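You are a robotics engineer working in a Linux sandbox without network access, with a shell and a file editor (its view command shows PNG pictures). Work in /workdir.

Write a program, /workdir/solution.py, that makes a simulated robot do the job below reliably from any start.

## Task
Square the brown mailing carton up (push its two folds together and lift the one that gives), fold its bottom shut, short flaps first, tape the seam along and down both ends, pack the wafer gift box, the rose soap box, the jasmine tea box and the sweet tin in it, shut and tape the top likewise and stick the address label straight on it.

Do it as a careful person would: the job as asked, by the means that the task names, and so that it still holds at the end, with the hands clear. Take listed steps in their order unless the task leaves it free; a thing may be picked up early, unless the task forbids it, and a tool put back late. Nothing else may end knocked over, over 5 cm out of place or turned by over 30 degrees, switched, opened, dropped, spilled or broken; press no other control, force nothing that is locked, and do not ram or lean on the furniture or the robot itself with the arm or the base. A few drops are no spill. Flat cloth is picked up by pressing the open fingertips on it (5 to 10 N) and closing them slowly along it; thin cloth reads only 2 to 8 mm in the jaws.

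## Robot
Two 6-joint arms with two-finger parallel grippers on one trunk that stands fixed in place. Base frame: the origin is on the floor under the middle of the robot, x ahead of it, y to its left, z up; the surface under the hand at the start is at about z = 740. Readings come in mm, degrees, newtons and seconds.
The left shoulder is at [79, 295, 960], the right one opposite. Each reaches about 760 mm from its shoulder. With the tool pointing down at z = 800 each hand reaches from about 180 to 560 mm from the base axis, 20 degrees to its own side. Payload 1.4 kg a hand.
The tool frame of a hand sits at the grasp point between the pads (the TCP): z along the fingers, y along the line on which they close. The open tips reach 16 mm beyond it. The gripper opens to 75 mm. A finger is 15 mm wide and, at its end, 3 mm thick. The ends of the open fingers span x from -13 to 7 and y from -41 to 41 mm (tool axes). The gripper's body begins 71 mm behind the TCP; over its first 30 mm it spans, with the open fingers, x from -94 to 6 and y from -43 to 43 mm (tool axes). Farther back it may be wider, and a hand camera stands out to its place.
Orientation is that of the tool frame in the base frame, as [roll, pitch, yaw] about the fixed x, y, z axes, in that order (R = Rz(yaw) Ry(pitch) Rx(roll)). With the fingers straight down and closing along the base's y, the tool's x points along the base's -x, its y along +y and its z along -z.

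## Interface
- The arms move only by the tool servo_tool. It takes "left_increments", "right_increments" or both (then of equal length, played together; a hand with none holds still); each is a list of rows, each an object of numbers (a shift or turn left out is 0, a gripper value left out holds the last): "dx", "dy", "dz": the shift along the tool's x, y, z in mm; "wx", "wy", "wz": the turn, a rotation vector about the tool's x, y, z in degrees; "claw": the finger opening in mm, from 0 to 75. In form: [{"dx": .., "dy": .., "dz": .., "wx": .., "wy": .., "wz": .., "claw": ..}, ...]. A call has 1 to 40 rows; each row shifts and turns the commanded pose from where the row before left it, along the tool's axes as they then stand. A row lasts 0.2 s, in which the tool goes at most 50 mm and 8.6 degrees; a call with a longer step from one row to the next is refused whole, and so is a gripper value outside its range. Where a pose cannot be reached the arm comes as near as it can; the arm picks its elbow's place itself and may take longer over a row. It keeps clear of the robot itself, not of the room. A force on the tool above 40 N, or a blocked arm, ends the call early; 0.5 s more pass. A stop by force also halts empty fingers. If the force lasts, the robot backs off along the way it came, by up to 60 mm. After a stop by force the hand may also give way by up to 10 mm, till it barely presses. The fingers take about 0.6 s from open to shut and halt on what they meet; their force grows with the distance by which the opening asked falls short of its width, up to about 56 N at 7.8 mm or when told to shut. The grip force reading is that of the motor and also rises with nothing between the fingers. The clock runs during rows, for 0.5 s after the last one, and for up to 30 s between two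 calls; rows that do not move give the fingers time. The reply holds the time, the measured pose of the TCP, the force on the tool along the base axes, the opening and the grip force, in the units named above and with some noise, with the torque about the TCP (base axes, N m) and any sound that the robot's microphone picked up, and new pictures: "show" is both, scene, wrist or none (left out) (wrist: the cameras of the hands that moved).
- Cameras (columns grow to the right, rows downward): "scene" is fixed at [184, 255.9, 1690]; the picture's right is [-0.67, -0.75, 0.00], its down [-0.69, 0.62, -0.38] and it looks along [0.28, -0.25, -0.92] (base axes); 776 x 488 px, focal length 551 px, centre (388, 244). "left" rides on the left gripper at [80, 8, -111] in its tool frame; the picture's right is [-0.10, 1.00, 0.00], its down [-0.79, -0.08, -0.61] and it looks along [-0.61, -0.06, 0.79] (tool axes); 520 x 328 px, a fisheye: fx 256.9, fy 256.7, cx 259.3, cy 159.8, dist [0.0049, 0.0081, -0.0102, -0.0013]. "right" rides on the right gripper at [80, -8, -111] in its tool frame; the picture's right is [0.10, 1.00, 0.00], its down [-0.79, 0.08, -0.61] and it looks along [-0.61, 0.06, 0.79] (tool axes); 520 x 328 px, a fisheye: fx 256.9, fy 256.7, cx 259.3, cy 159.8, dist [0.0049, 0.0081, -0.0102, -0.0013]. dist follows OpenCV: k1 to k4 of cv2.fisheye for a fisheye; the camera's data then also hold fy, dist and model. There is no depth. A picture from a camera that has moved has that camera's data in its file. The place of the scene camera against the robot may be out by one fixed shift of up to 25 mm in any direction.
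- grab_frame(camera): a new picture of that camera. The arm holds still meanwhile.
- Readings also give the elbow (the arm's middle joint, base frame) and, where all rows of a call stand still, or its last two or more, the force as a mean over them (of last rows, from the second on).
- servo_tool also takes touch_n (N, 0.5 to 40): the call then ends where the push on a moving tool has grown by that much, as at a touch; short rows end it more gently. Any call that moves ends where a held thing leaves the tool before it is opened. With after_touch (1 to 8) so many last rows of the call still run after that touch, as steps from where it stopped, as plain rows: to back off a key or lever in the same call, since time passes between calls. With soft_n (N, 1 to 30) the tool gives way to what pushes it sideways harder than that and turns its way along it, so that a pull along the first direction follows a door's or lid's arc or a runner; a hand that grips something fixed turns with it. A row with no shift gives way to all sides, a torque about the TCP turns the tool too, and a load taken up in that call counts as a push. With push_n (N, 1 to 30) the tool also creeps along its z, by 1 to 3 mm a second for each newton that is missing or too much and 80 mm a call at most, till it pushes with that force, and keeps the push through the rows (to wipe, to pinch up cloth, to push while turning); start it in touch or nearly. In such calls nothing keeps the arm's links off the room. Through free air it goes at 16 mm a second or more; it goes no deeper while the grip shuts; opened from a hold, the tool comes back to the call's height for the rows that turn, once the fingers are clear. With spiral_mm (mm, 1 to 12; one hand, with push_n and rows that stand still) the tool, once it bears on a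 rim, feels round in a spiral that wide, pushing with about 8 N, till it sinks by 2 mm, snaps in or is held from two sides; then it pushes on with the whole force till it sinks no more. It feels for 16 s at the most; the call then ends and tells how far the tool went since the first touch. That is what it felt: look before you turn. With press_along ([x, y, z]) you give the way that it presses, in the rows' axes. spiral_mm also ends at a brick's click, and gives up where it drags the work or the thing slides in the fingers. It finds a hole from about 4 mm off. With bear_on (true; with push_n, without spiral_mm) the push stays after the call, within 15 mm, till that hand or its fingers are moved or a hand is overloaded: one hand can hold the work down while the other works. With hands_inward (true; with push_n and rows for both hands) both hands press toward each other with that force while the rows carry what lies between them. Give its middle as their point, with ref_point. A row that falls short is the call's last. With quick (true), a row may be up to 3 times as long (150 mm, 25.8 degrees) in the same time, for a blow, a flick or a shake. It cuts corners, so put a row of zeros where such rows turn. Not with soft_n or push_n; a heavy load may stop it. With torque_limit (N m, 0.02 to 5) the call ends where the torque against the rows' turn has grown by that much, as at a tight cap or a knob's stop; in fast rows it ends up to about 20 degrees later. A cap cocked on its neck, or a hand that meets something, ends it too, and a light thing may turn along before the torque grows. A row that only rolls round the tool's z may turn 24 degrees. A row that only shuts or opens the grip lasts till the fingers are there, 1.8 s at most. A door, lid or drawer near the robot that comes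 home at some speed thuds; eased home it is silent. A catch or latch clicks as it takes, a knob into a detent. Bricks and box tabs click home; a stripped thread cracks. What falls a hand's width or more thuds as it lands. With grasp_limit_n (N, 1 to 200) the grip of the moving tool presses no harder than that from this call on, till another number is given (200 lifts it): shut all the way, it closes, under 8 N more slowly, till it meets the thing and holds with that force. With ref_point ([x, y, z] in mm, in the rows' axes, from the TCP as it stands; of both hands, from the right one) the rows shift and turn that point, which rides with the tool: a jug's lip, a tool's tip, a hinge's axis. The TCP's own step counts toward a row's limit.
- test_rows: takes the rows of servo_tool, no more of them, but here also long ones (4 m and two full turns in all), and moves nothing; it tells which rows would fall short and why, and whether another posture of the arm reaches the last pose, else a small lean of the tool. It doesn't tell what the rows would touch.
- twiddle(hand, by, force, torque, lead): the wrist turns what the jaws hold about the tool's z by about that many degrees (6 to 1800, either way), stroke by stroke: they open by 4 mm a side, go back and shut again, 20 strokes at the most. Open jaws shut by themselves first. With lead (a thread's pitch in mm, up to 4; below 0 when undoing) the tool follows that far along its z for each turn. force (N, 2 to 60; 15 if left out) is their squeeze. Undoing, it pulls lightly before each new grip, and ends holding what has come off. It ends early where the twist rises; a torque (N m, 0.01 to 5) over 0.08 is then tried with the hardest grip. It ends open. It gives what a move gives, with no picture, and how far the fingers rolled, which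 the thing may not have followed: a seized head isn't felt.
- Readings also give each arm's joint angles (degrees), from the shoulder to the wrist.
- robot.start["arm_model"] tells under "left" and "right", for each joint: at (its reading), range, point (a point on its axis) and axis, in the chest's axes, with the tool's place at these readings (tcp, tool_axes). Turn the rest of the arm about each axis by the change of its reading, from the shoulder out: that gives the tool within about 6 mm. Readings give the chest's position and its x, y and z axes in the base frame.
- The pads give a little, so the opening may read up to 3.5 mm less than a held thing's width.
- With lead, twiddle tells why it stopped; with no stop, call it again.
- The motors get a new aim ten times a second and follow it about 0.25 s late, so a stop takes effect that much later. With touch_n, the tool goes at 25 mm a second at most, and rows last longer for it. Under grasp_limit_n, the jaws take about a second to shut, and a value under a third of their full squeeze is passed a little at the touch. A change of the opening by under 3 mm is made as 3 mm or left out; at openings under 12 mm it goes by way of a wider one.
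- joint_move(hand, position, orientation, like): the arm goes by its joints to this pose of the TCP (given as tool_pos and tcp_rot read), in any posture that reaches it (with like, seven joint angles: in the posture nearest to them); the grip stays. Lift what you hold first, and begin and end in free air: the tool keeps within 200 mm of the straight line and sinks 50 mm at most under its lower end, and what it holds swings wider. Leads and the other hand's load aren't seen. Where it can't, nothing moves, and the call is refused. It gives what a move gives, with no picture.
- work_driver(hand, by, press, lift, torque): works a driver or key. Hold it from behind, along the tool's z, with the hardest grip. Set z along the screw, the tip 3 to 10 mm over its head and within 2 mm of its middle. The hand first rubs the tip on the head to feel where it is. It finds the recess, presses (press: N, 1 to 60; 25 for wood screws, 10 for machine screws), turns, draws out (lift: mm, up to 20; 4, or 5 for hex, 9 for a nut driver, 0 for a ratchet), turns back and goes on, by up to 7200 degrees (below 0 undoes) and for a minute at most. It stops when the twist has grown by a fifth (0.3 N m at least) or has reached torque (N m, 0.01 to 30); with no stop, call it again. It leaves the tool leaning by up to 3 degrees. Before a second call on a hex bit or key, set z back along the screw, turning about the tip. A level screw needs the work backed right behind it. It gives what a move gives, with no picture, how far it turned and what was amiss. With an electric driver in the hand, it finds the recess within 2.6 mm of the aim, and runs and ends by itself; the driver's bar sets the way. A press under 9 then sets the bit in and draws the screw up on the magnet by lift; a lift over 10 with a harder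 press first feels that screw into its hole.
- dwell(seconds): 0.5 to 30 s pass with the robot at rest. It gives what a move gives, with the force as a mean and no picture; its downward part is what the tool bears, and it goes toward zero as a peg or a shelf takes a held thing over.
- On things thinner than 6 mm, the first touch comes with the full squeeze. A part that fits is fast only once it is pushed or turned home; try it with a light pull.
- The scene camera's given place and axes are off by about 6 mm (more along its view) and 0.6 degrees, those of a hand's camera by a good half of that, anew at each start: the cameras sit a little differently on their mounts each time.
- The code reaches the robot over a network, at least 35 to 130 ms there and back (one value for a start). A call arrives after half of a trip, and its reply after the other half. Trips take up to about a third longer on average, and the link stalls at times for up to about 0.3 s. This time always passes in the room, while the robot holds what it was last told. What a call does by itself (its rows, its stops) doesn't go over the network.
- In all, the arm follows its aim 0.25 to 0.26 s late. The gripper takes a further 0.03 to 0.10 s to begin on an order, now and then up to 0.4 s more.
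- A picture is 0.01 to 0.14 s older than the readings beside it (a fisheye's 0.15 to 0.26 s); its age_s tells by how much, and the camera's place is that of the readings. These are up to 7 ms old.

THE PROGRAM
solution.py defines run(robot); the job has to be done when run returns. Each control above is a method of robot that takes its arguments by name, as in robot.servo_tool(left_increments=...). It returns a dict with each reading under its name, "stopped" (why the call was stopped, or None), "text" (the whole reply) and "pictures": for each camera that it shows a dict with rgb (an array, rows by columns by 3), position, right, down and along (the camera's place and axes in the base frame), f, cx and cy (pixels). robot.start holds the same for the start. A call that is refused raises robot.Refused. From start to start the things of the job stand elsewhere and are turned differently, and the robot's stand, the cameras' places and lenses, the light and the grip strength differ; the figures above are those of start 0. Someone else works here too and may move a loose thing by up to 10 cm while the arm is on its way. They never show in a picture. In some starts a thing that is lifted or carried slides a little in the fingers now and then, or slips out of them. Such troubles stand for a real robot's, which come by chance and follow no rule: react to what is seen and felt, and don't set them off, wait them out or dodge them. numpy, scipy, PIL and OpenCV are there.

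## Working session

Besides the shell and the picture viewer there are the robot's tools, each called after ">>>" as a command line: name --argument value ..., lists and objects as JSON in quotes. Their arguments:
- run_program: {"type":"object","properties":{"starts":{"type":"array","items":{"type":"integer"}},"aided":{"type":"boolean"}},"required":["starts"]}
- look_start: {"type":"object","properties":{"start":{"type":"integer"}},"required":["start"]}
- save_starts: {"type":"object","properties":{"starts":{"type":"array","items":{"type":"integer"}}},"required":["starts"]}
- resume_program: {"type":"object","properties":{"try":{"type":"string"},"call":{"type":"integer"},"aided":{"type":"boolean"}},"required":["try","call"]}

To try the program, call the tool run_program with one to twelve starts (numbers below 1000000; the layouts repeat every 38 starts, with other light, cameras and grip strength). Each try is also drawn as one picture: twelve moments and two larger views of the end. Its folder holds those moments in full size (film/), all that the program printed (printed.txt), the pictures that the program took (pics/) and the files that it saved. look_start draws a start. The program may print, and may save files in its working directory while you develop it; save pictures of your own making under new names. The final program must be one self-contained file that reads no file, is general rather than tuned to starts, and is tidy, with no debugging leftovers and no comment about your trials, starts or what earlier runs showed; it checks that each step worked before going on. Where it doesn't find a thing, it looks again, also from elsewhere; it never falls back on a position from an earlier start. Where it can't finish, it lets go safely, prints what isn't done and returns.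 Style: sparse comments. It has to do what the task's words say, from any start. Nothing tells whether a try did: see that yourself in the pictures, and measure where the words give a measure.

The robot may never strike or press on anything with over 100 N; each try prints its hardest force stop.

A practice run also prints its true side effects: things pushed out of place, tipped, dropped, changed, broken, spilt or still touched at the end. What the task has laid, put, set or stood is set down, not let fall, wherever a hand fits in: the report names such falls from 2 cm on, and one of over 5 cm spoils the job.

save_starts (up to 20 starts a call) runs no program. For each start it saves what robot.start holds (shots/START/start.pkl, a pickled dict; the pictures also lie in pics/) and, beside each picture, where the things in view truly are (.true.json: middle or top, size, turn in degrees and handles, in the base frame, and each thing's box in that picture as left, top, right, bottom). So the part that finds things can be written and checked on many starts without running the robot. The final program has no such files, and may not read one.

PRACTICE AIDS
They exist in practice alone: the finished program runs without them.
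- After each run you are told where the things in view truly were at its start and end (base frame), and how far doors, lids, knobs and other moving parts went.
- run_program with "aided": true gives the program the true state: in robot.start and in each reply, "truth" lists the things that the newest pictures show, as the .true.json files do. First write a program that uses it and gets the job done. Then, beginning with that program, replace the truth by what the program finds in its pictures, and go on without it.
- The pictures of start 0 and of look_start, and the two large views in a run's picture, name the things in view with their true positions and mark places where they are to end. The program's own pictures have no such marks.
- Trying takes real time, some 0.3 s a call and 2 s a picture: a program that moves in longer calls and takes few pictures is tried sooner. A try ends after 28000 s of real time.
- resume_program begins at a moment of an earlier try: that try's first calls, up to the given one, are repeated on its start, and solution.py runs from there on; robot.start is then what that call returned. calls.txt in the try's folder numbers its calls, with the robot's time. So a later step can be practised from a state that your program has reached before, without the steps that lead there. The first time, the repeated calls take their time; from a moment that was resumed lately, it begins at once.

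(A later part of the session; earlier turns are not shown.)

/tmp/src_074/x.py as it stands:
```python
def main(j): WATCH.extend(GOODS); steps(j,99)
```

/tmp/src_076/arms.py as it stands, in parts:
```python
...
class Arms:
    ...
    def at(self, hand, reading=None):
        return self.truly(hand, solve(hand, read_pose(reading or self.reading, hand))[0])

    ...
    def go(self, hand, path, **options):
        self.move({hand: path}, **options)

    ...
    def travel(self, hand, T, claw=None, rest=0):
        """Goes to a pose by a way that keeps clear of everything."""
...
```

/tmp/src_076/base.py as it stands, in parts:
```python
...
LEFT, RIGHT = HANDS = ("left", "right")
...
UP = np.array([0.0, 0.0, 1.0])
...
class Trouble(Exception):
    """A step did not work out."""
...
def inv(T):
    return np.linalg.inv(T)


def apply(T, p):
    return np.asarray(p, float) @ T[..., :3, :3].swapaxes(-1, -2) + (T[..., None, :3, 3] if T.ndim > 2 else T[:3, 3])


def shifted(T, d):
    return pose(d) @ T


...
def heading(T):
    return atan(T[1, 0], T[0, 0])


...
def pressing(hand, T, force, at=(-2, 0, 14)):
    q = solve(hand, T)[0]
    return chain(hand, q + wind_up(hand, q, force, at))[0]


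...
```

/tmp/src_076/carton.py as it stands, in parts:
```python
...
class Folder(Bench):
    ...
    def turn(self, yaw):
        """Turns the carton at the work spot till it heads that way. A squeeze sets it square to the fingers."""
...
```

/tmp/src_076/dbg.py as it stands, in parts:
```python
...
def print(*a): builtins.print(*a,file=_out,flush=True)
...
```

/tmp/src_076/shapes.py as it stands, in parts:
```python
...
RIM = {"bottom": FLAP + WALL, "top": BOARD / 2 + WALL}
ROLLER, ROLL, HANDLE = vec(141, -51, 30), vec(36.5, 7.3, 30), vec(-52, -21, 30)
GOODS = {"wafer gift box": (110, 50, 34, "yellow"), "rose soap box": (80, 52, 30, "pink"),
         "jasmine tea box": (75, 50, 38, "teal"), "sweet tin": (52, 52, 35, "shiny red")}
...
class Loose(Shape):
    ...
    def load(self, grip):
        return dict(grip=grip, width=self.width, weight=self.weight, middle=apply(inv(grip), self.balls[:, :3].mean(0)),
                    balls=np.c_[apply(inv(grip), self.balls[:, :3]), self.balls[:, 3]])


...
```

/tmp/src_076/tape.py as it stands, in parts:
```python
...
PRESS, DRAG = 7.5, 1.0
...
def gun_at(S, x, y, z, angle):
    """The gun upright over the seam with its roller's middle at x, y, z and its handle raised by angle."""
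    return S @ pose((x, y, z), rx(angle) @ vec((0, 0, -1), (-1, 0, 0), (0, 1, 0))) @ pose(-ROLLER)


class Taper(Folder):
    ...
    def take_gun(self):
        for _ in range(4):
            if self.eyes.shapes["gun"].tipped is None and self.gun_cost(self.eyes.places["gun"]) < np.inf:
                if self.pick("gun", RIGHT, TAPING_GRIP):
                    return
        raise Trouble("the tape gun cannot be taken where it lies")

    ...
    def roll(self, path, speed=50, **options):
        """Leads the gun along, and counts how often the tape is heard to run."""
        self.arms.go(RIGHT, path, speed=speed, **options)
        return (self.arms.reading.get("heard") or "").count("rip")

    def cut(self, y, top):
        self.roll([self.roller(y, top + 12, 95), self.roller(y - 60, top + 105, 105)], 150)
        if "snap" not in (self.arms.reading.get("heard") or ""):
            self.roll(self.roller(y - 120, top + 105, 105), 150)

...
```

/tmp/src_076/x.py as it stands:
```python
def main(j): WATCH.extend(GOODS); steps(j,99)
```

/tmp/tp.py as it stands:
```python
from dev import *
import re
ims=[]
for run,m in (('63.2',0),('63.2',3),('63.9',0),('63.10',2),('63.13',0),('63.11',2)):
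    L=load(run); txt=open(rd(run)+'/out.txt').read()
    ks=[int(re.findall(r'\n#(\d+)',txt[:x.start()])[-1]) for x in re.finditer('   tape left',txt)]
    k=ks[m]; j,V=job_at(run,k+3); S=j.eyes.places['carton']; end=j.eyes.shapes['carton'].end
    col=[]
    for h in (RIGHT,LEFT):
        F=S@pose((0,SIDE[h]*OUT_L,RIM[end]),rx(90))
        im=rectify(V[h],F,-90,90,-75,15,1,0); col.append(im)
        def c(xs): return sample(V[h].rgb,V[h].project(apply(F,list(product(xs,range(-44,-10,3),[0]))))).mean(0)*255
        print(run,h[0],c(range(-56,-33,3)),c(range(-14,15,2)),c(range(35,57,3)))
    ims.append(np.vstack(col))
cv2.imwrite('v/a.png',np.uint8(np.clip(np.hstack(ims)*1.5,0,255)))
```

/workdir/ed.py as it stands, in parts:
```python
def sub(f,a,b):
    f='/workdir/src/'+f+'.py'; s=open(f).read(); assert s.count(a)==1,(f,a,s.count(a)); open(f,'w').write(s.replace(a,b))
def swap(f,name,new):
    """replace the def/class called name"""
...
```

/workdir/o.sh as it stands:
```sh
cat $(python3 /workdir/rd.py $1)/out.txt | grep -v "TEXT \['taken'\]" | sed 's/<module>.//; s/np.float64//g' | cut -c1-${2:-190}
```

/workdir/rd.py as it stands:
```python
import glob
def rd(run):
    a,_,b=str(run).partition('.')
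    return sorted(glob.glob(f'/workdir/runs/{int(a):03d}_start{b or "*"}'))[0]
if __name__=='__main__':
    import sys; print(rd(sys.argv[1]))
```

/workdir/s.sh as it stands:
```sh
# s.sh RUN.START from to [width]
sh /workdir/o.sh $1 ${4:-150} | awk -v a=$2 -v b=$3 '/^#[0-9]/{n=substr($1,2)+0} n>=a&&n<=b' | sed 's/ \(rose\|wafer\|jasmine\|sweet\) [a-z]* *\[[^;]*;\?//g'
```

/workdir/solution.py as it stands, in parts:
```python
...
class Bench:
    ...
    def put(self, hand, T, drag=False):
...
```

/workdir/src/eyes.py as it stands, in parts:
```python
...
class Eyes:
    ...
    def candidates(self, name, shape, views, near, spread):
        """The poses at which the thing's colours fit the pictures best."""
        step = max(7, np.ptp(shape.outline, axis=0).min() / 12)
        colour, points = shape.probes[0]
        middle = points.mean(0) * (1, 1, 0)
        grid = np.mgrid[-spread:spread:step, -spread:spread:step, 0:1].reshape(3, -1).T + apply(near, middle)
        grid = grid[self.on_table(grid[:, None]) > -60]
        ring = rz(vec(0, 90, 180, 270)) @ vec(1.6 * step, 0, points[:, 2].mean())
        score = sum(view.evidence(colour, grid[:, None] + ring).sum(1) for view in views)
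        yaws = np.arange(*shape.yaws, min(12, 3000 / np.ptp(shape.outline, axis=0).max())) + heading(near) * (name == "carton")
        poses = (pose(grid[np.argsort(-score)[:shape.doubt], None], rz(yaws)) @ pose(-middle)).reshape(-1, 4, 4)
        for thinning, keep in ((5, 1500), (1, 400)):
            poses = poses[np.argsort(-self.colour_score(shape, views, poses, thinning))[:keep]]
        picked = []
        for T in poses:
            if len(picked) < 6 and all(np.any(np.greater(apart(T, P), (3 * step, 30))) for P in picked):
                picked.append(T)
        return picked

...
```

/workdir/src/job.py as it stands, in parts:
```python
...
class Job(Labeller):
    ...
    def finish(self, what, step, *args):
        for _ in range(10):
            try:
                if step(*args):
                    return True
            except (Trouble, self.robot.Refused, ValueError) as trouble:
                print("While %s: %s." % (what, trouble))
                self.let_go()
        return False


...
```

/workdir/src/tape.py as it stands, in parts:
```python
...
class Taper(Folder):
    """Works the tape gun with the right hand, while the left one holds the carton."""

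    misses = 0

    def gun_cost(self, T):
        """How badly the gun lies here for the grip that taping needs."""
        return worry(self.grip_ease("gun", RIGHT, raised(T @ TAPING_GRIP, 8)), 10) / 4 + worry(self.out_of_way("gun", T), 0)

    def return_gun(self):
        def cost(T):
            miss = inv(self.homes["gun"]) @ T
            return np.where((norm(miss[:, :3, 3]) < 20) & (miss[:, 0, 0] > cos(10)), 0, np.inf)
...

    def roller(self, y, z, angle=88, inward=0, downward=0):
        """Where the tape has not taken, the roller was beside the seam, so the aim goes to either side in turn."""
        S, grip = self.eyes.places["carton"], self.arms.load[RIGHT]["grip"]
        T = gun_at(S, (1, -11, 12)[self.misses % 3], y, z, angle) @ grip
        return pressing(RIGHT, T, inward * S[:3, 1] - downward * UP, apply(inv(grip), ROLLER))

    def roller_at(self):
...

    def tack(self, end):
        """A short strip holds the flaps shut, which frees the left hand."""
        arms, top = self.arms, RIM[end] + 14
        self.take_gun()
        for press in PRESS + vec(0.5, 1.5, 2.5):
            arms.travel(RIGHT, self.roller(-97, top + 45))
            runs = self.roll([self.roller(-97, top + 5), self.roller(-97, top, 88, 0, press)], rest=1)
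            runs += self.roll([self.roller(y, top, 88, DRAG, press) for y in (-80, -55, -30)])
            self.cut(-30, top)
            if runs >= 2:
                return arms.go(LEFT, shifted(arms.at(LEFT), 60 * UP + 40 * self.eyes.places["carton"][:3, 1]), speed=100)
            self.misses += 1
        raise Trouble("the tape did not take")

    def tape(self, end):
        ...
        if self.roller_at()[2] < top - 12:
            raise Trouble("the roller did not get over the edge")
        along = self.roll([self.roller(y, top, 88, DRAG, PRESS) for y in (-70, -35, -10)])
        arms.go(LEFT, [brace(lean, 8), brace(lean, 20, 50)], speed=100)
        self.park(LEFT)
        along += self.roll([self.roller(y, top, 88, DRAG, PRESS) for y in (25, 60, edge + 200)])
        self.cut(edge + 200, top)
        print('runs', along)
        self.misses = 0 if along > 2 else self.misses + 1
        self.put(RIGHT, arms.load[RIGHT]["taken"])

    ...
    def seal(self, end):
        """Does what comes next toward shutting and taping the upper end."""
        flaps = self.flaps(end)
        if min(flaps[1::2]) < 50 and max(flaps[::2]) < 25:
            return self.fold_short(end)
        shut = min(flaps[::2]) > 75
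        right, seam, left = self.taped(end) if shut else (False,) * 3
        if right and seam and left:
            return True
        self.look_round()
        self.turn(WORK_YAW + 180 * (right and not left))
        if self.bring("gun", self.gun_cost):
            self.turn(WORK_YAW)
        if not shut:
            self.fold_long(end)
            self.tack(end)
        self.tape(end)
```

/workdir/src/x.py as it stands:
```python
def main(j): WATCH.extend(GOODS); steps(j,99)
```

```bash
cd /workdir && sh o.sh 076.20 220 | grep -nE "^===|fold_long|tack|c inside" | grep -E "===|c inside" | awk '{ $1=""; print }' | sed 's/ \(rose\|wafer\|jasmine\|sweet\) [a-z]* *\[[^;]*;\?//g' | uniq | sed -n 60,135p | cut -c1-150
```

```text
 TROUBLE in seal: the right hand cannot reach its place [fold_long/travel] at call 319
 4 seal ['bottom'] round at call 325
 T bbf=47 btf=0 bw=92 fbf=44 lbf=88 ltf=1 lw=87 rbf=88 c inside [ 330 -160 911] 111.0 ;
 T bbf=90 btf=0 bw=92 fbf=59 lbf=90 lw=87 rbf=90 rtf=0 rw=87 c inside [ 331 -160 911] 111.0 ;
 T bbf=90 btf=10 bw=92 fbf=86 lbf=90 lw=87 rbf=90 rtf=0 rw=87 c inside [ 318 -165 911] 111.0 ;
 T bbf=90 bw=92 fbf=90 ftf=1 lbf=90 lw=87 rbf=90 rtf=0 rw=87 c inside [ 322 -164 911] 111.0 ;
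 T bbf=90 btf=6 bw=92 fbf=90 lbf=90 lw=87 rbf=90 rtf=0 rw=87 c inside [ 323 -163 911] 111.0 ;
 T bbf=90 bw=92 fbf=90 lbf=90 lw=87 rbf=90 rtf=0 rw=87 c inside [ 323 -163 911] 111.0 ;
 T bbf=90 btf=1 bw=92 fbf=90 lbf=90 rbf=90 rtf=0 rw=87 c inside [ 332 -147 911] 116.0 ;
 4 seal ['bottom'] round at call 384
 T bbf=90 btf=1 bw=92 fbf=90 lbf=90 ltf=1 lw=87 rbf=90 c inside [ 333 -147 911] 116.0 ;
 4 seal ['bottom'] done at call 388 (no readings)
 5 tip_over [] round at call 393
 5 tip_over [] done at call 398 (no readings)
 6 stand_up ['top'] round at call 405
 T btf=-3 bw=92 fbf=90 ftf=1 lbf=90 ltf=1 lw=87 rtf=0 c inside [ 335 -176 748] 112.0 ;
 6 stand_up ['top'] done at call 409 (no readings)
 T bbf=90 btf=-3 bw=92 ltf=1 lw=87 rbf=90 rtf=0 rw=87 c inside [ 335 -176 748] 112.0 ;
 T bbf=90 btf=-3 bw=92 fbf=90 ftf=1 lbf=90 rbf=90 rtf=0 rw=87 c inside [ 334 -173 748] 112.0 ;
 7 pack ['wafer gift box'] round at call 424
 T btf=-3 bw=92 fbf=90 ftf=1 lbf=90 ltf=1 lw=87 rtf=0 c inside [ 333 -173 748] 112.0 ;
 7 pack ['wafer gift box'] done at call 428 (no readings)
 T bbf=90 btf=-3 bw=92 lbf=90 ltf=1 lw=87 rbf=90 rw=87 c inside [ 333 -173 748] 112.0 ;
 T bbf=90 btf=-3 bw=92 lbf=90 lw=87 rbf=90 rtf=0 rw=87 c inside [ 333 -173 748] 112.0 ;
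 T bbf=90 btf=-3 bw=92 fbf=90 ftf=1 lbf=90 ltf=1 lw=87 c inside [ 333 -173 748] 112.0 ;
 T bbf=90 btf=-3 bw=92 lbf=90 ltf=1 rbf=90 rtf=0 rw=87 c inside [ 333 -173 748] 112.0 ;
 T bbf=90 btf=-3 bw=92 fbf=90 ftf=1 lbf=90 ltf=1 lw=87 rbf=90 c inside [ 334 -174 748] 112.0 ;
 8 pack ['rose soap box'] round at call 464
 T bbf=90 btf=-3 bw=92 fbf=90 ftf=1 lbf=90 ltf=1 lw=87 c inside [ 334 -174 748] 112.0 ;
 8 pack ['rose soap box'] done at call 468 (no readings)
 T btf=-3 bw=92 fbf=90 ftf=1 ltf=1 rbf=89 rtf=0 rw=87 c inside [ 327 -167 748] -144.0 ;
 T btf=-3 bw=92 fbf=90 ftf=1 ltf=1 rbf=89 rtf=0 rw=87 c inside [ 331 -168 748] -137.0 ;
 T bbf=90 btf=-3 bw=92 fbf=90 ftf=1 rbf=89 rtf=0 rw=87 c inside [ 330 -167 748] -89.0 ;
 T bbf=90 btf=-3 bw=92 fbf=90 ftf=1 rbf=89 rtf=0 rw=87 c inside [ 331 -166 748] -72.0 ;
 9 change_sides [] done at call 508 (no readings)
 T bbf=90 btf=-3 bw=92 fbf=90 ftf=1 rbf=89 rtf=0 rw=87 c inside [ 331 -166 748] -72.0 ;
 T bbf=90 btf=-3 fbf=90 ftf=1 rbf=89 rtf=0 rw=87 c inside [ 331 -166 748] -72.0 ;
 T bbf=90 btf=-3 bw=92 fbf=90 ftf=1 rbf=89 rtf=0 rw=87 c inside [ 331 -166 748] -72.0 ;
 T bbf=90 btf=-3 fbf=90 ftf=1 rbf=89 rtf=0 rw=87 c inside [ 331 -166 748] -72.0 ;
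 T bbf=90 btf=-3 bw=92 fbf=90 ftf=1 rbf=89 rtf=0 rw=87 c inside [ 331 -166 748] -72.0 ;
 10 pack ['jasmine tea box'] round at call 548 (no readings)
 T bbf=90 btf=-3 fbf=90 ftf=1 rbf=89 rtf=0 rw=87 c inside [ 331 -166 748] -72.0 ;
 T bbf=90 btf=-3 bw=92 fbf=90 ftf=1 rbf=89 rtf=0 rw=87 c inside [ 331 -166 748] -72.0 ;
 10 pack ['jasmine tea box'] round at call 555 (no readings)
 T bbf=90 btf=-3 fbf=90 ftf=1 rbf=89 rtf=0 rw=87 c inside [ 331 -166 748] -72.0 ;
 T bbf=90 btf=-3 bw=92 fbf=90 ftf=1 rbf=89 rtf=0 rw=87 c inside [ 331 -166 748] -72.0 ;
 10 pack ['jasmine tea box'] round at call 562 (no readings)
 T bbf=90 btf=-3 fbf=90 ftf=1 rbf=89 rtf=0 rw=87 c inside [ 331 -166 748] -72.0 ;
 T bbf=90 btf=-3 bw=92 fbf=90 ftf=1 lbf=89 ltf=1 lw=87 rbf=89 rw=87 c inside [ 331 -166 748] -72.0 ;
 T bbf=90 btf=-3 bw=92 fbf=90 ftf=1 lbf=89 ltf=1 lw=87 rbf=89 c inside [ 331 -166 748] -72.0 ;
 10 pack ['jasmine tea box'] round at call 577
 T bbf=90 btf=-3 bw=92 fbf=90 ftf=1 rbf=89 rtf=0 rw=87 c inside [ 329 -166 748] -71.0 ;
 T btf=-3 bw=92 fbf=90 ftf=1 lbf=89 ltf=1 lw=87 rtf=0 rw=87 c inside [ 329 -166 748] -71.0 ;
 10 pack ['jasmine tea box'] done at call 583 (no readings)
 T bbf=90 btf=-3 bw=92 fbf=90 ftf=1 rbf=89 rtf=0 rw=87 c inside [ 329 -166 748] -71.0 ;
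 T bbf=90 fbf=90 ftf=1 lbf=89 ltf=1 rbf=89 rtf=0 rw=87 c inside [ 329 -166 748] -71.0 ;
 T bbf=90 btf=-3 bw=92 fbf=90 ftf=1 rbf=89 rtf=0 rw=87 c inside [ 329 -166 748] -71.0 ;
 11 pack ['sweet tin'] round at call 607
 T bbf=90 btf=-3 bw=92 fbf=90 ftf=1 rbf=89 rtf=0 rw=87 c inside [ 329 -166 748] -71.0 ;
 11 pack ['sweet tin'] done at call 611 (no readings)
 12 seal ['top'] round at call 620
 T btf=85 bw=91 ftf=59 ltf=89 lw=88 rtf=89 rw=88 c inside [ 335 -167 748] -75.0 ;
 TROUBLE in seal: the tape did not take [tack] at call 685
 12 seal ['top'] round at call 698
 12 seal ['top'] round at call 728
 12 seal ['top'] round at call 759
 T btf=39 bw=91 fbf=90 ftf=53 ltf=88 lw=88 rbf=89 rtf=87 rw=88 c inside [ 332 -126 748] -88.0 ;
 T btf=39 bw=91 fbf=90 ftf=53 ltf=88 rbf=89 rtf=87 rw=88 c inside [ 332 -126 748] -88.0 ;
 T btf=39 bw=91 fbf=90 ftf=53 ltf=88 lw=88 rbf=89 rtf=87 rw=88 c inside [ 332 -165 748] -73.0 ;
 T btf=87 bw=91 ftf=90 ltf=90 lw=88 rtf=90 rw=88 c inside [ 298 -112 748] -73.0 ;
 12 seal ['top'] round at call 825
 T btf=87 bw=91 ftf=90 ltf=90 lw=88 rtf=90 rw=88 c inside [ 298 -113 748] -73.0 ;
 12 seal ['top'] round at call 864
 12 seal ['top'] round at call 924
 12 seal ['top'] done at call 928 (no readings)
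 13 label [] round at call 976
```

```bash
cd /workdir && sh s.sh 076.20 776 812 170 | grep -v "^      gun" | cut -c1-160
```

```text
#776 fold_long/grip l t 1307.9 [324 -63 884] e [-4  0  2] F [-0.4  0.4  0.1] op 2.5
#777 seal/fold_long l t 1308.9 [330 -61 890] e [-2 -3 11] F [-2.7  2.4  1.4] op 2.5
#778 fold_long/travel r t 1312.5 [ 249 -165  962] e [-1  5  5] F [ 1.3 -0.9  0.2] op 50.0
#779 seal/fold_long r t 1313.6 [ 248 -165  918] e [-2  5  6] F [-1.8  0.2  0.5] op 50.0
#780 seal/fold_long r t 1316.0 [ 289 -151  911] e [-6  5  5] F [-0.5 -0.2 -0.1] op 30.0
#781 fold_long/push_flat l t 1317.3 [327 -63 890] e [ 7  2 16] F [ 0.5 -0.6  1. ] op 2.5
#781 fold_long/push_flat r t 1317.3 [ 302 -150  888] e [-8  8 10] F [-0.2 -0.5  2.6] op 30.0
   near flap 64 5 0 -5
#782 fold_long/push_flat l t 1318.5 [329 -61 889] e [-1 -5 16] F [-0.7  0.9  1.9] op 2.5
#782 fold_long/push_flat r t 1318.5 [ 295 -150  869] e [-2 13 18] F [ 0.3 -0.5  5.3] op 30.0
   near flap 82 5 0 -1
#783 fold_long/push_flat l t 1319.5 [327 -62 886] e [-1 -5 15] F [-1.6  0.4  2.8] op 2.5
#783 fold_long/push_flat r t 1319.5 [ 293 -152  866] e [ 5 21 26] F [0.  0.9 9.7] op 29.8
#784 fold_long/push_flat l t 1320.7 [320 -65 876] e [-2 -5 14] F [-0.9  1.3 -1.8] op 2.5
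#784 fold_long/push_flat r t 1320.7 [ 289 -154  864] e [ 9 21 26] F [ 0.5 -0.6  9.5] op 13.5
    T btf=90 bw=91 ftf=60 ltf=90 lw=88 rtf=90 rw=88
#786 seal/fold_long l t 1323.1 [306 -66 861] e [ 42 -30  49] F [3.7 0.6 6.1] op 31.0
#787 seal/fold_long l t 1326.7 [310 -61 859] e [ 48 -50  65] F [-0.1  1.2 11.9] op 42.2
    T btf=90 bw=91 ftf=85 ltf=90 lw=88 rtf=90 rw=88
   shifted -4.480964813025871
#789 seal/fold_long r t 1327.9 [ 287 -151  880] e [-7  5  4] F [-0.4  1.4  0.4] op 13.8
#790 seal/fold_long r t 1330.8 [ 334 -160  862] e [12 22 28] F [ 0.3  0.6 11.1] op 26.0
   proud 2.6787576423881916
    T btf=90 bw=91 ftf=87 ltf=90 lw=88 rtf=90 rw=88
#792 seal/fold_long l t 1335.4 [307 -64 858] e [ 46 -45  72] F [-2.1 10.  22.9] op 35.8
#793 seal/fold_long r t 1337.7 [ 339 -225  926] e [-9  4 -1] F [-3.8  2.1 -0.9] op 25.8
    T btf=90 bw=91 ftf=88 ltf=90 lw=88 rtf=90 rw=88
#795 hover/travel r t 1340.5 [ 329 -442  841] e [-6  4  1] F [-0.1 -0.5  0.3] op 74.8
    T btf=90 bw=91 ftf=88 ltf=90 lw=88 rtf=90 rw=88
    T btf=90 bw=91 ftf=88 ltf=90 lw=88 rtf=90 rw=88
   gun [(56, 0.61, 26, 0), (54, 0.59, 26, 0), (35, 0.41, 23, 0)] [ 357 -502] -95 []
#798 take_gun/pick r t 1342.1 [ 334 -445  814] e [-7  4  2] F [0.1 1.1 1.9] op 55.8
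#799 pick/settle r t 1343.4 [ 333 -445  773] e [-8  4  3] F [-0.3 -0.7  0.6] op 55.8
#800 pick/grip r t 1344.4 [ 334 -445  773] e [-8  4  3] F [-0.9  0.3  1.5] op 21.8
#801 take_gun/pick r t 1345.7 [ 333 -446  830] e [-9  3  0] F [ 1.   0.3 -5.8] op 21.8
#802 tack/travel r t 1349.7 [ 378 -281 1108] e [ 2 -1 12] F [ 1.5  0.3 -2. ] op 21.8
#803 tack/roll r t 1352.8 [ 371 -278 1058] e [22  3 64] F [ 0.  -1.   4.5] op 21.8
  TEXT ['heard: rip']
#804 tack/roll r t 1355.2 [ 352 -211 1058] e [25  8 68] F [ 0.1 -1.3  4.4] op 21.8
  TEXT ['heard: rip, rip']
#805 cut/roll r t 1357.4 [ 391 -328 1149] e [ 1 -1  8] F [ 0.9  0.5 -3.4] op 21.8
  TEXT ['heard: snap']
#806 seal/tack l t 1359.3 [294 -24 914] e [-4  1 -2] F [-0.3 -1.  -0.6] op 36.0
#807 tape/travel r t 1360.9 [ 394 -348 1023] e [-3  0  8] F [-1.9  2.5 -6.5] op 21.8
   chose brace the carton 25.1 0 (1, 0.0s)
#808 tape/travel l t 1364.0 [296 -71 901] e [-1 -1  2] F [-3.4  4.2 -0.9] op 60.0
#809 seal/tape l t 1366.0 [295 -73 873] e [  5 -14  46] F [-3.7  6.6 17.1] op 59.8
#809 seal/tape r t 1366.0 [ 387 -334  979] e [-6  1 12] F [ 0.3 -0.3 -2.9] op 21.8
#810 tape/both l t 1368.1 [296 -75 873] e [-2  0 50] F [-3.5  9.9 21.7] op 60.0
#810 tape/both r t 1368.1 [ 366 -289  962] e [ 2 -9 14] F [ 0.7 -2.7 -3.3] op 21.8
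#811 tape/both l t 1370.5 [296 -75 873] e [-2  0 50] F [-2.8  8.9 21.3] op 59.8
#811 tape/both r t 1370.5 [ 369 -289 1020] e [  4 -10   8] F [ 0.1  0.2 -5.2] op 21.8
#812 tape/both l t 1373.0 [296 -74 872] e [  7 -18  59] F [-0.4  6.8 22.9] op 59.5
#812 tape/both r t 1373.0 [ 364 -239 1071] e [ 1  3 12] F [ 0.5  0.  -3.6] op 21.8
```

```bash
cd /workdir && sed -n 1,125p src/shapes.py
```

```text
# ---------------------------------------------------------------- the things
# A carton's frame lies on the table under its middle: x away from the robot, y to the left along the seam.

HALF_W, HALF_L, WALL, FLAP, BOARD = 75.0, 105.0, 101.0, 76.5, 3.8
OUT_W, OUT_L = HALF_W + BOARD, HALF_L + BOARD
HALF_TUBE = WALL / 2 + FLAP
RIM = {"bottom": FLAP + WALL, "top": BOARD / 2 + WALL}
ROLLER, ROLL, HANDLE = vec(141, -51, 30), vec(36.5, 7.3, 30), vec(-52, -21, 30)
GOODS = {"wafer gift box": (110, 50, 34, "yellow"), "rose soap box": (80, 52, 30, "pink"),
         "jasmine tea box": (75, 50, 38, "teal"), "sweet tin": (52, 52, 35, "shiny red")}
TOP_ONLY = dict(rings=(1,), uprights=False)
BEAM = slab((-70, -420, 810), (180, 400, 865), "grey")


class Shape:
    """A thing's parts, and how its angles arrange them in its frame."""

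    odds = 1.0

    def __init__(self, parts, arrange=None, angles=(), leeway=(), yaws=(-90, 90), doubt=400, probes=None):
        self.parts, self.angles, self.leeway, self.yaws, self.doubt = parts, vec(*angles), leeway, yaws, doubt
        self.arrange = arrange or (lambda angles: pose(np.zeros((len(parts), 3))))
        corners = [apply(T, part.corners) for part, T in zip(parts, self.arrange(self.angles))]
        self.corners = np.vstack(corners)
        self.outline = cv2.convexHull(np.float32(self.corners[:, :2]))[:, 0]
        rng = np.random.default_rng(0)
        count = 40 // len(parts) + 1
        inner = [(part.colour, 0.9 * rng.dirichlet(np.full(len(c), 1.5 / len(c)), count) @ c + 0.1 * c.mean(0))
                 for part, c in zip(parts, corners)]
        ways = rz(np.arange(0, 360, 22.5))[:, :, 0]
        reach = [next(r for r in range(0, 400, 4) if cv2.pointPolygonTest(
            self.outline, tuple(map(float, self.outline.mean(0) + r * way[:2])), True) < -12) for way in ways]
        self.probes = probes or inner + [("table", vec(*self.outline.mean(0), 0) + ways * np.c_[reach])]

    def blocks(self, T):
        return [block(T @ P, part.corners.min(0), part.corners.max(0))
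                for part, P in zip(self.parts, self.arrange(self.angles))]


def carton_panels(shear, upper, lower):
    """Poses of the walls (far, left, near, right) and their flaps, about the middle of the upright tube."""
    poses = []
    for i in range(4):
        middle = vec(0, HALF_L, 0) if i % 2 else HALF_W * vec(cos(shear), sin(shear), 0)
        wall = pose(middle * (1 if i < 2 else -1), rz(90 * i + shear * (i % 2))) @ pose((BOARD / 2, 0, 0))
        hinge = UP * (WALL / 2 - BOARD * (i % 2))
        poses += [wall, wall @ pose(hinge, ry(-upper[i])), wall @ pose(-hinge, rx(180) @ ry(-lower))]
    return np.array(poses)


def carton_shape(end, flaps=(0, 0, 0, 0), leeway=(0.01,) * 5, shear=0):
    """The carton with its bottom or its top end up, or lying with its open end toward the robot."""
    parts = []
    for half, short in [(HALF_L, 0), (HALF_W, BOARD)] * 2:
        parts += [slab((-BOARD / 2, -half, short - WALL / 2), (BOARD / 2, half, WALL / 2 - short), "card")]
        parts += [slab((-BOARD / 2, 2 - half, 0), (BOARD / 2, half - 2, FLAP - short / 3), "card")] * 2

    def arrange(a):
        if end in RIM:
            return raised(carton_panels(a[0], a[1:], 90 * (end == "top")), RIM[end] - WALL / 2)
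        body = pose((0, HALF_W * sin(a[0]), BOARD + HALF_W * cos(a[0])), ry(-90))
        return body @ carton_panels(a[0], a[1:], 90 * (end == "tipped"))

    shape = Shape(parts, arrange, (shear, *flaps), leeway)
    shape.end = end
    return shape


class Loose(Shape):
    """A thing that can be picked up, lying turned by R. Let go when turned by onward, it falls toward its proper face."""

    def __init__(self, parts, R, onward, balls, weight, squeeze, **search):
        def resting(R):
            return pose(-UP * min((part.corners @ R[2]).min() for part in parts), R)

        self.lie, self.weight, self.squeeze = resting(R), weight, squeeze
        super().__init__(parts, lambda angles: np.array([self.lie] * len(parts)), **search)
        self.tipped = None if onward is None else resting(onward) @ inv(self.lie)
        self.balls = np.c_[apply(self.lie, balls[:, :3]), balls[:, 3]]
        self.width, self.holds, self.turns = None, [], (0, 180)

    def load(self, grip):
        return dict(grip=grip, width=self.width, weight=self.weight, middle=apply(inv(grip), self.balls[:, :3].mean(0)),
                    balls=np.c_[apply(inv(grip), self.balls[:, :3]), self.balls[:, 3]])


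def good_lies(x, y, z, colour):
    part = drum((0, 0), x / 2, -z / 2, z / 2, colour) if x == y else slab((-x / 2, -y / 2, -z / 2), (x / 2, y / 2, z / 2), colour)
    balls = vec(*product((17 - x / 2, 0, x / 2 - 17), (-10, 10), [0], [22]))
    for R, onward in [(rx(0), None), (rx(90), rx(42)), (rx(90) @ rz(90), rx(52) @ rz(90))][:3 - (x == y)]:
        is_round = x == y and onward is None
        shape = Loose([part], R, onward, balls, 1, 11 if colour == "teal" else 22, yaws=(0, 1) if is_round else (-90, 90))
        length, shape.width, height = np.abs(R) @ (x, y, z)
        shape.holds = [(0, 0, height - 15), (22 - length / 2, 0, height - 15)][:1 + (length > 60)]
        shape.turns = range(0, 360, 30 if is_round else 180)
        yield shape


def gun_lies():
    hub = drum(ROLL, 36, 56, 58, "red", **TOP_ONLY)
    plate = Prism([(-41, -32), (97, -42), (138, -41), (66, 27), (-41, 21)], 0, 2, "steel", rings=(0,), uprights=False, only=(0, 2, 3, 4))
    roll, roller = drum(ROLL, 54, 6.5, 54.5, "tape"), drum(ROLLER, 11.5, 0, 57, "dark")
    handle = slab((-152, -32, 16), (-23, -10, 44), "red")
    balls = vec((141, -51, 44, 14), (141, -51, 16, 14), (115, -35, 15, 16), (*ROLL, 30), (-138, -21, 30, 18),
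                (-105, -21, 30, 18), (-70, -21, 30, 18), *[(*(ROLL + rz(a) @ (28, 0, 0)), 28) for a in range(0, 360, 60)])
    on_back, on_front, on_hub = ry(-21.8) @ rx(-90), ry(-6) @ rx(90), ry(-4.5) @ rx(180)
    for parts, R, onward in (([hub, roll, handle], rx(0), None), ([roll, handle], on_back, rx(45) @ on_back),
                             ([roll, handle], on_front, rx(-45) @ on_front), ([handle, plate, roll], on_hub, rx(-14) @ on_back)):
        shape = Loose(parts + [roller], R, onward, balls, 4.5, 200, yaws=(-180, 180), doubt=900)
        shape.width, shape.holds = np.abs(R[1]) @ (0, 22, 28), [apply(shape.lie, HANDLE) + (4 if onward is None else -11, 0, -13)]
        yield shape


def leaflet_shape():
    sheet, across = pose((-96, 0, 2), ry(28)), range(-200, 201, 25)
    margin = [(0, y, 14) for y in across] + list(product([0], (-203, 203), range(40, 290, 40)))
    table = [(-110, y, 0) for y in across] + list(product((-90, -70, -50), (-228, 228), [0]))
    drawings = list(product([0], (-148, -135, -122, -13, 0, 13, 122, 135, 148), (45, 130, 215)))
    return Shape([slab((0, -210, 0), (1, 210, 297), "paper")], lambda a: sheet[None], doubt=20000,
                 probes=[("paper", apply(sheet, margin)), ("table", vec(*table)), ("card", apply(sheet, drawings))])


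LIES = {"gun": list(gun_lies()), **{name: list(good_lies(*size)) for name, size in GOODS.items()}}
```

```bash
cd /workdir && cat tp.py; python3 tp.py 076 | cut -c1-170
```

```text
import re,glob,sys
for r in sys.argv[1:]:
  for d in sorted(glob.glob(f'runs/{r}_*')):
    t=open(d+'/out.txt').read(); S=[]
    for m in re.finditer(r'#(\d+) seal/tape r(.*?)(?:runs (\d+)|TROUBLE)',t,re.S):
        g=[list(map(float,x.split())) for x in re.findall(r'tape/(?:both|roll) r [^\n]*\n(?:  TEXT[^\n]*\n)?      gun \[([^\]]*)\]',m.group(2))]
        if len(g)>3: S.append('%+3d %+3d %+3d z%+3d x%+3d n%s'%(g[1][1]+121,g[2][1]-g[1][1],g[3][1]-g[1][1],g[3][2]-(191.5 if g[2][2]>170 else 117),g[3][0],m.group(3)))
    print(d[5:8]+'.'+d[14:].ljust(2),' | '.join(S))
076.20  -1  +5  +6 z -7 x -7 n0 | -12  +3  +3 z -6 x-20 n0 | +17 +22 +25 z -1 x -5 n4 |  +0 +21 +26 z -2 x -5 n0 | +14 +22 +27 z -8 x-25 n0 | +60 +21 +23 z -3 x +4 n0 |  
076.23 +11 +24 +24 z -2 x -2 n4 |  +7 +25 +23 z -2 x -6 n4 |  +7 +25 +24 z -3 x -7 n4 |  +6 +25 +23 z -3 x -5 n4
076.26  +8 +24 +23 z +0 x +0 n4 |  +9 +24 +22 z +1 x +0 n4 | +10 +24 +23 z -1 x +1 n4 |  +9 +24 +23 z +1 x +0 n4
076.28  +9 +23 +22 z +0 x-12 n4 | +11 +23 +20 z +0 x -4 n4 | +10 +21 +22 z -1 x +0 n4 |  +6 +21 +20 z +0 x -2 n4
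076.3  
076.30  +6 +21 +22 z -1 x -4 n4 |  +9 +22 +21 z -2 x -6 n4 | +11 +25 +24 z -1 x -4 n5 | +13 +24 +21 z -1 x -9 n4
076.31 +19 +24 +23 z -1 x -3 n5 | +10 +24 +25 z +0 x -2 n4 | +15 +24 +27 z +0 x +1 n5 | +12 +25 +27 z -1 x +0 n0
076.32  +5 +22 +23 z -1 x -4 n4 |  +5 +23 +21 z -1 x -2 n4 |  +8 +22 +25 z -1 x +0 n4 | +16 +24 +23 z -2 x -2 n5
076.36 +14 +23 +23 z -1 x -2 n4 | +10 +22 +21 z +0 x -4 n4 | +11 +23 +23 z -1 x -3 n4 | +13 +22 +21 z -1 x -5 n4
076.7  +10 +24 +25 z -1 x -2 n4 |  +5 +23 +25 z -2 x -2 n4 |  +5 +24 +23 z -1 x -4 n4 |  +4 +22 +24 z -1 x +0 n4 | +13 +22 +22 z -2 x -4 n4
```

```bash
cd /workdir && cat > /tmp/e.py <<'EOF'
from ed import *
sub('eyes','''+ heading(near) * (name == "carton")''','''+ heading(near) * (name in ("carton", *GOODS))''')
sub('tape','''    misses = 0
''','''    misses, aside = 0, 0
''')
swap('tape','roller','''
    def roller(self, y, z, angle=88, inward=0, downward=0):
        S, grip = self.eyes.places["carton"], self.arms.load[RIGHT]["grip"]
        T = gun_at(S, self.aside, y, z, angle) @ grip
        return pressing(RIGHT, T, inward * S[:3, 1] - downward * UP, apply(inv(grip), ROLLER))
''')
swap('tape','tack','''
    def tack(self, end):
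        """A short strip holds the flaps shut, which frees the left hand. Till it takes, the aim goes to either side in turn."""
        arms, top = self.arms, RIM[end] + 14
        self.take_gun()
        for self.aside, press in ((1, PRESS + 0.5), (-11, PRESS + 1.5), (12, PRESS + 2.5)):
            arms.travel(RIGHT, self.roller(-97, top + 45))
            runs = self.roll([self.roller(-97, top + 5), self.roller(-97, top, 88, 0, press)], rest=1)
            runs += self.roll([self.roller(y, top, 88, DRAG, press) for y in (-80, -55, -30)])
            self.cut(-30, top)
            if runs >= 2:
                return arms.go(LEFT, shifted(arms.at(LEFT), 60 * UP + 40 * self.eyes.places["carton"][:3, 1]), speed=100)
        raise Trouble("the tape did not take")
''')
sub('tape','''            self.take_gun()
        arms.travel(RIGHT, self.roller(wall - 35''','''            self.take_gun()
        self.aside, self.misses = (1, 1, 1, -10, 11)[self.misses % 5], self.misses + 1
        arms.travel(RIGHT, self.roller(wall - 35''')
sub('tape','''        self.misses = 0 if along > 2 else self.misses + 1
''','''        if along > 2:
            self.misses = 0
''')
sub('tape','''        if right and seam and left:
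''','''        right = right and not self.misses
        if right and seam and left:
''')
sub('tape','''            self.tack(end)
''','''            self.tack(end)
            if abs(self.aside) > 5:
                raise Trouble("the gun has to be taken afresh")
''')
sub('job','range(10)','range(14)')
EOF
python3 - < /tmp/e.py && cp /tmp/x_steps.py src/x.py && python3 xb.py && FAST=1 sh dall.sh 3 20; sed -n 80,140p src/dbg.py
```

```text
3 spot [ 380. -120.] steps 16 |   slide the carton -1.3 (40 (90 70 |  ease left -1: spare 14 at 0 [-46 63 48 50 110 0]; feeder -3 at [ 8 26 |
20 spot [ 340. -170.] steps 16 |   stand the carton up 1.9 (20 35 5 |
        VERB[0]=False
CS=[None]; _cs=carton_shape
def carton_shape(*a,**k): s=_cs(*a,**k); s.made=(a,k); return s
def steps(j,upto=99,limit=7):
    n=0
    for i,(w,f,*a) in enumerate(j.steps()[:upto]):
        k=0
        while getattr(j,'done',0)<=i:
            try:
                if f(*a): j.done=i+1
            except (Trouble,P.Refused) as t:
                mark('TROUBLE in %s: %s [%s]'%(f.__name__,t,'/'.join(x.name for x in traceback.extract_tb(t.__traceback__)[2:] if x.name not in('go','move','send')))); n+=1
                if n>=limit: return
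                j.let_go()
            k+=1; mark('%d %s %s %s'%(i,f.__name__,a,'done' if getattr(j,'done',0)>i else 'round'))
            if k>8: return print('TROUBLE: too many rounds')
def gun_report(j,r):
    ld=j.arms.load[RIGHT]
    if not ld or ld['name']!='gun' or 'carton' not in j.eyes.places: return
    S=j.eyes.places['carton']; G=j.arms.at(RIGHT,r if 'left_tool_pos' in r else None)@inv(ld['grip'])
    def d(G):
        L=inv(S)@G; h=-L[:3,0]
        return '%s a %.0f side %.0f twist %.0f'%(apply(L,ROLLER),atan(h[2],h[1]),np.degrees(np.arcsin(h[0])),np.degrees(np.arcsin(L[0,1])))
    t=[t for t in r.get('truth') or [] if t['name']=='red tape gun' and r.get('pictures')]
    s=''
    if t:
        t=t[0]
        def res(w):
            R=turned(w)@G[:3,:3]
            return [*(R@vec(-93,-17.3,0)+t['centre']-t['handles'][0]),1.5*np.hypot(R[0,0],R[1,0])*wrap(heading(R)-t['yaw']),1.5*(np.degrees(np.arccos(np.clip(R[2,2],-1,1)))-t.get('tilt',0)),*(0.15*w)]
        s='| true '+d(pose(t['centre'],turned(least_squares(res,np.zeros(3)+.1).x)@G[:3,:3])@pose((0,0,-29)))
    if G[2,3]>TABLE+70 and (s or 'left_tool_pos' in r): print('      gun',d(G),s)
```

```bash
cd /workdir && cat > /tmp/e.py <<'EOF'
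from ed import *
sub('tape','''                raise Trouble("the gun has to be taken afresh")
''','''                return self.put(RIGHT, self.arms.load[RIGHT]["taken"])
''')
sub('tape','''        for self.aside, press in ((1, PRESS + 0.5), (-11, PRESS + 1.5), (12, PRESS + 2.5)):
''','''        for aside, press in ((1, PRESS + 0.5), (-11, PRESS + 1.5), (12, PRESS + 2.5)):
            self.aside = aside
''')
s=open('/workdir/src/dbg.py').read().replace('if k>8:','if k>13:'); open('/workdir/src/dbg.py','w').write(s)
EOF
python3 - < /tmp/e.py && python3 xb.py && FAST=1 sh dall.sh 3 5; python3 cb.py && rm -rf /tmp/src_077 && cp -r src /tmp/src_077 && cp solution.py /tmp/solution_077.py; python3 -m pyflakes solution.py 2>&1 | head; grep -n "print(" solution.py; python3 - <<'EOF'
import ast,builtins
src=open('/workdir/solution.py').read(); ns={}; exec(src,ns)
t=ast.parse(src); stored=set()
for n in ast.walk(t):
    if isinstance(n,ast.Name) and isinstance(n.ctx,ast.Store): stored.add(n.id)
    if isinstance(n,ast.arg): stored.add(n.arg)
    if isinstance(n,(ast.FunctionDef,ast.ClassDef)): stored.add(n.name)
    if isinstance(n,ast.ExceptHandler) and n.name: stored.add(n.name)
print('undefined',{n.id for n in ast.walk(t) if isinstance(n,ast.Name) and n.id not in stored and n.id not in ns and not hasattr(builtins,n.id)})
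import re
print('unused',[n for n in stored if len(re.findall(r'\b'+n+r'\b',src))==1])
EOF
```

```text
3 spot [ 380. -120.] steps 16 |   slide the carton -1.3 (40 (90 70 |  ease left -1: spare 14 at 0 [-46 63 48 50 110 0]; feeder -3 at [ 8 26 |
5 spot [410. -50.] steps 16 |
2165 lines
python3.13: No module named pyflakes
1136:    def footprint(self, name, T):
1144:        points = self.footprint(name, T)
1148:        points = self.footprint(name, T)
1355:        things = {name: self.footprint(name, T) for name, T in self.eyes.places.items() if name != "flat carton"}
2153:                print("While %s: %s." % (what, trouble))
2165:        print("Not done: %s." % ", ".join(step[0] for step in steps))
undefined set()
unused []
```

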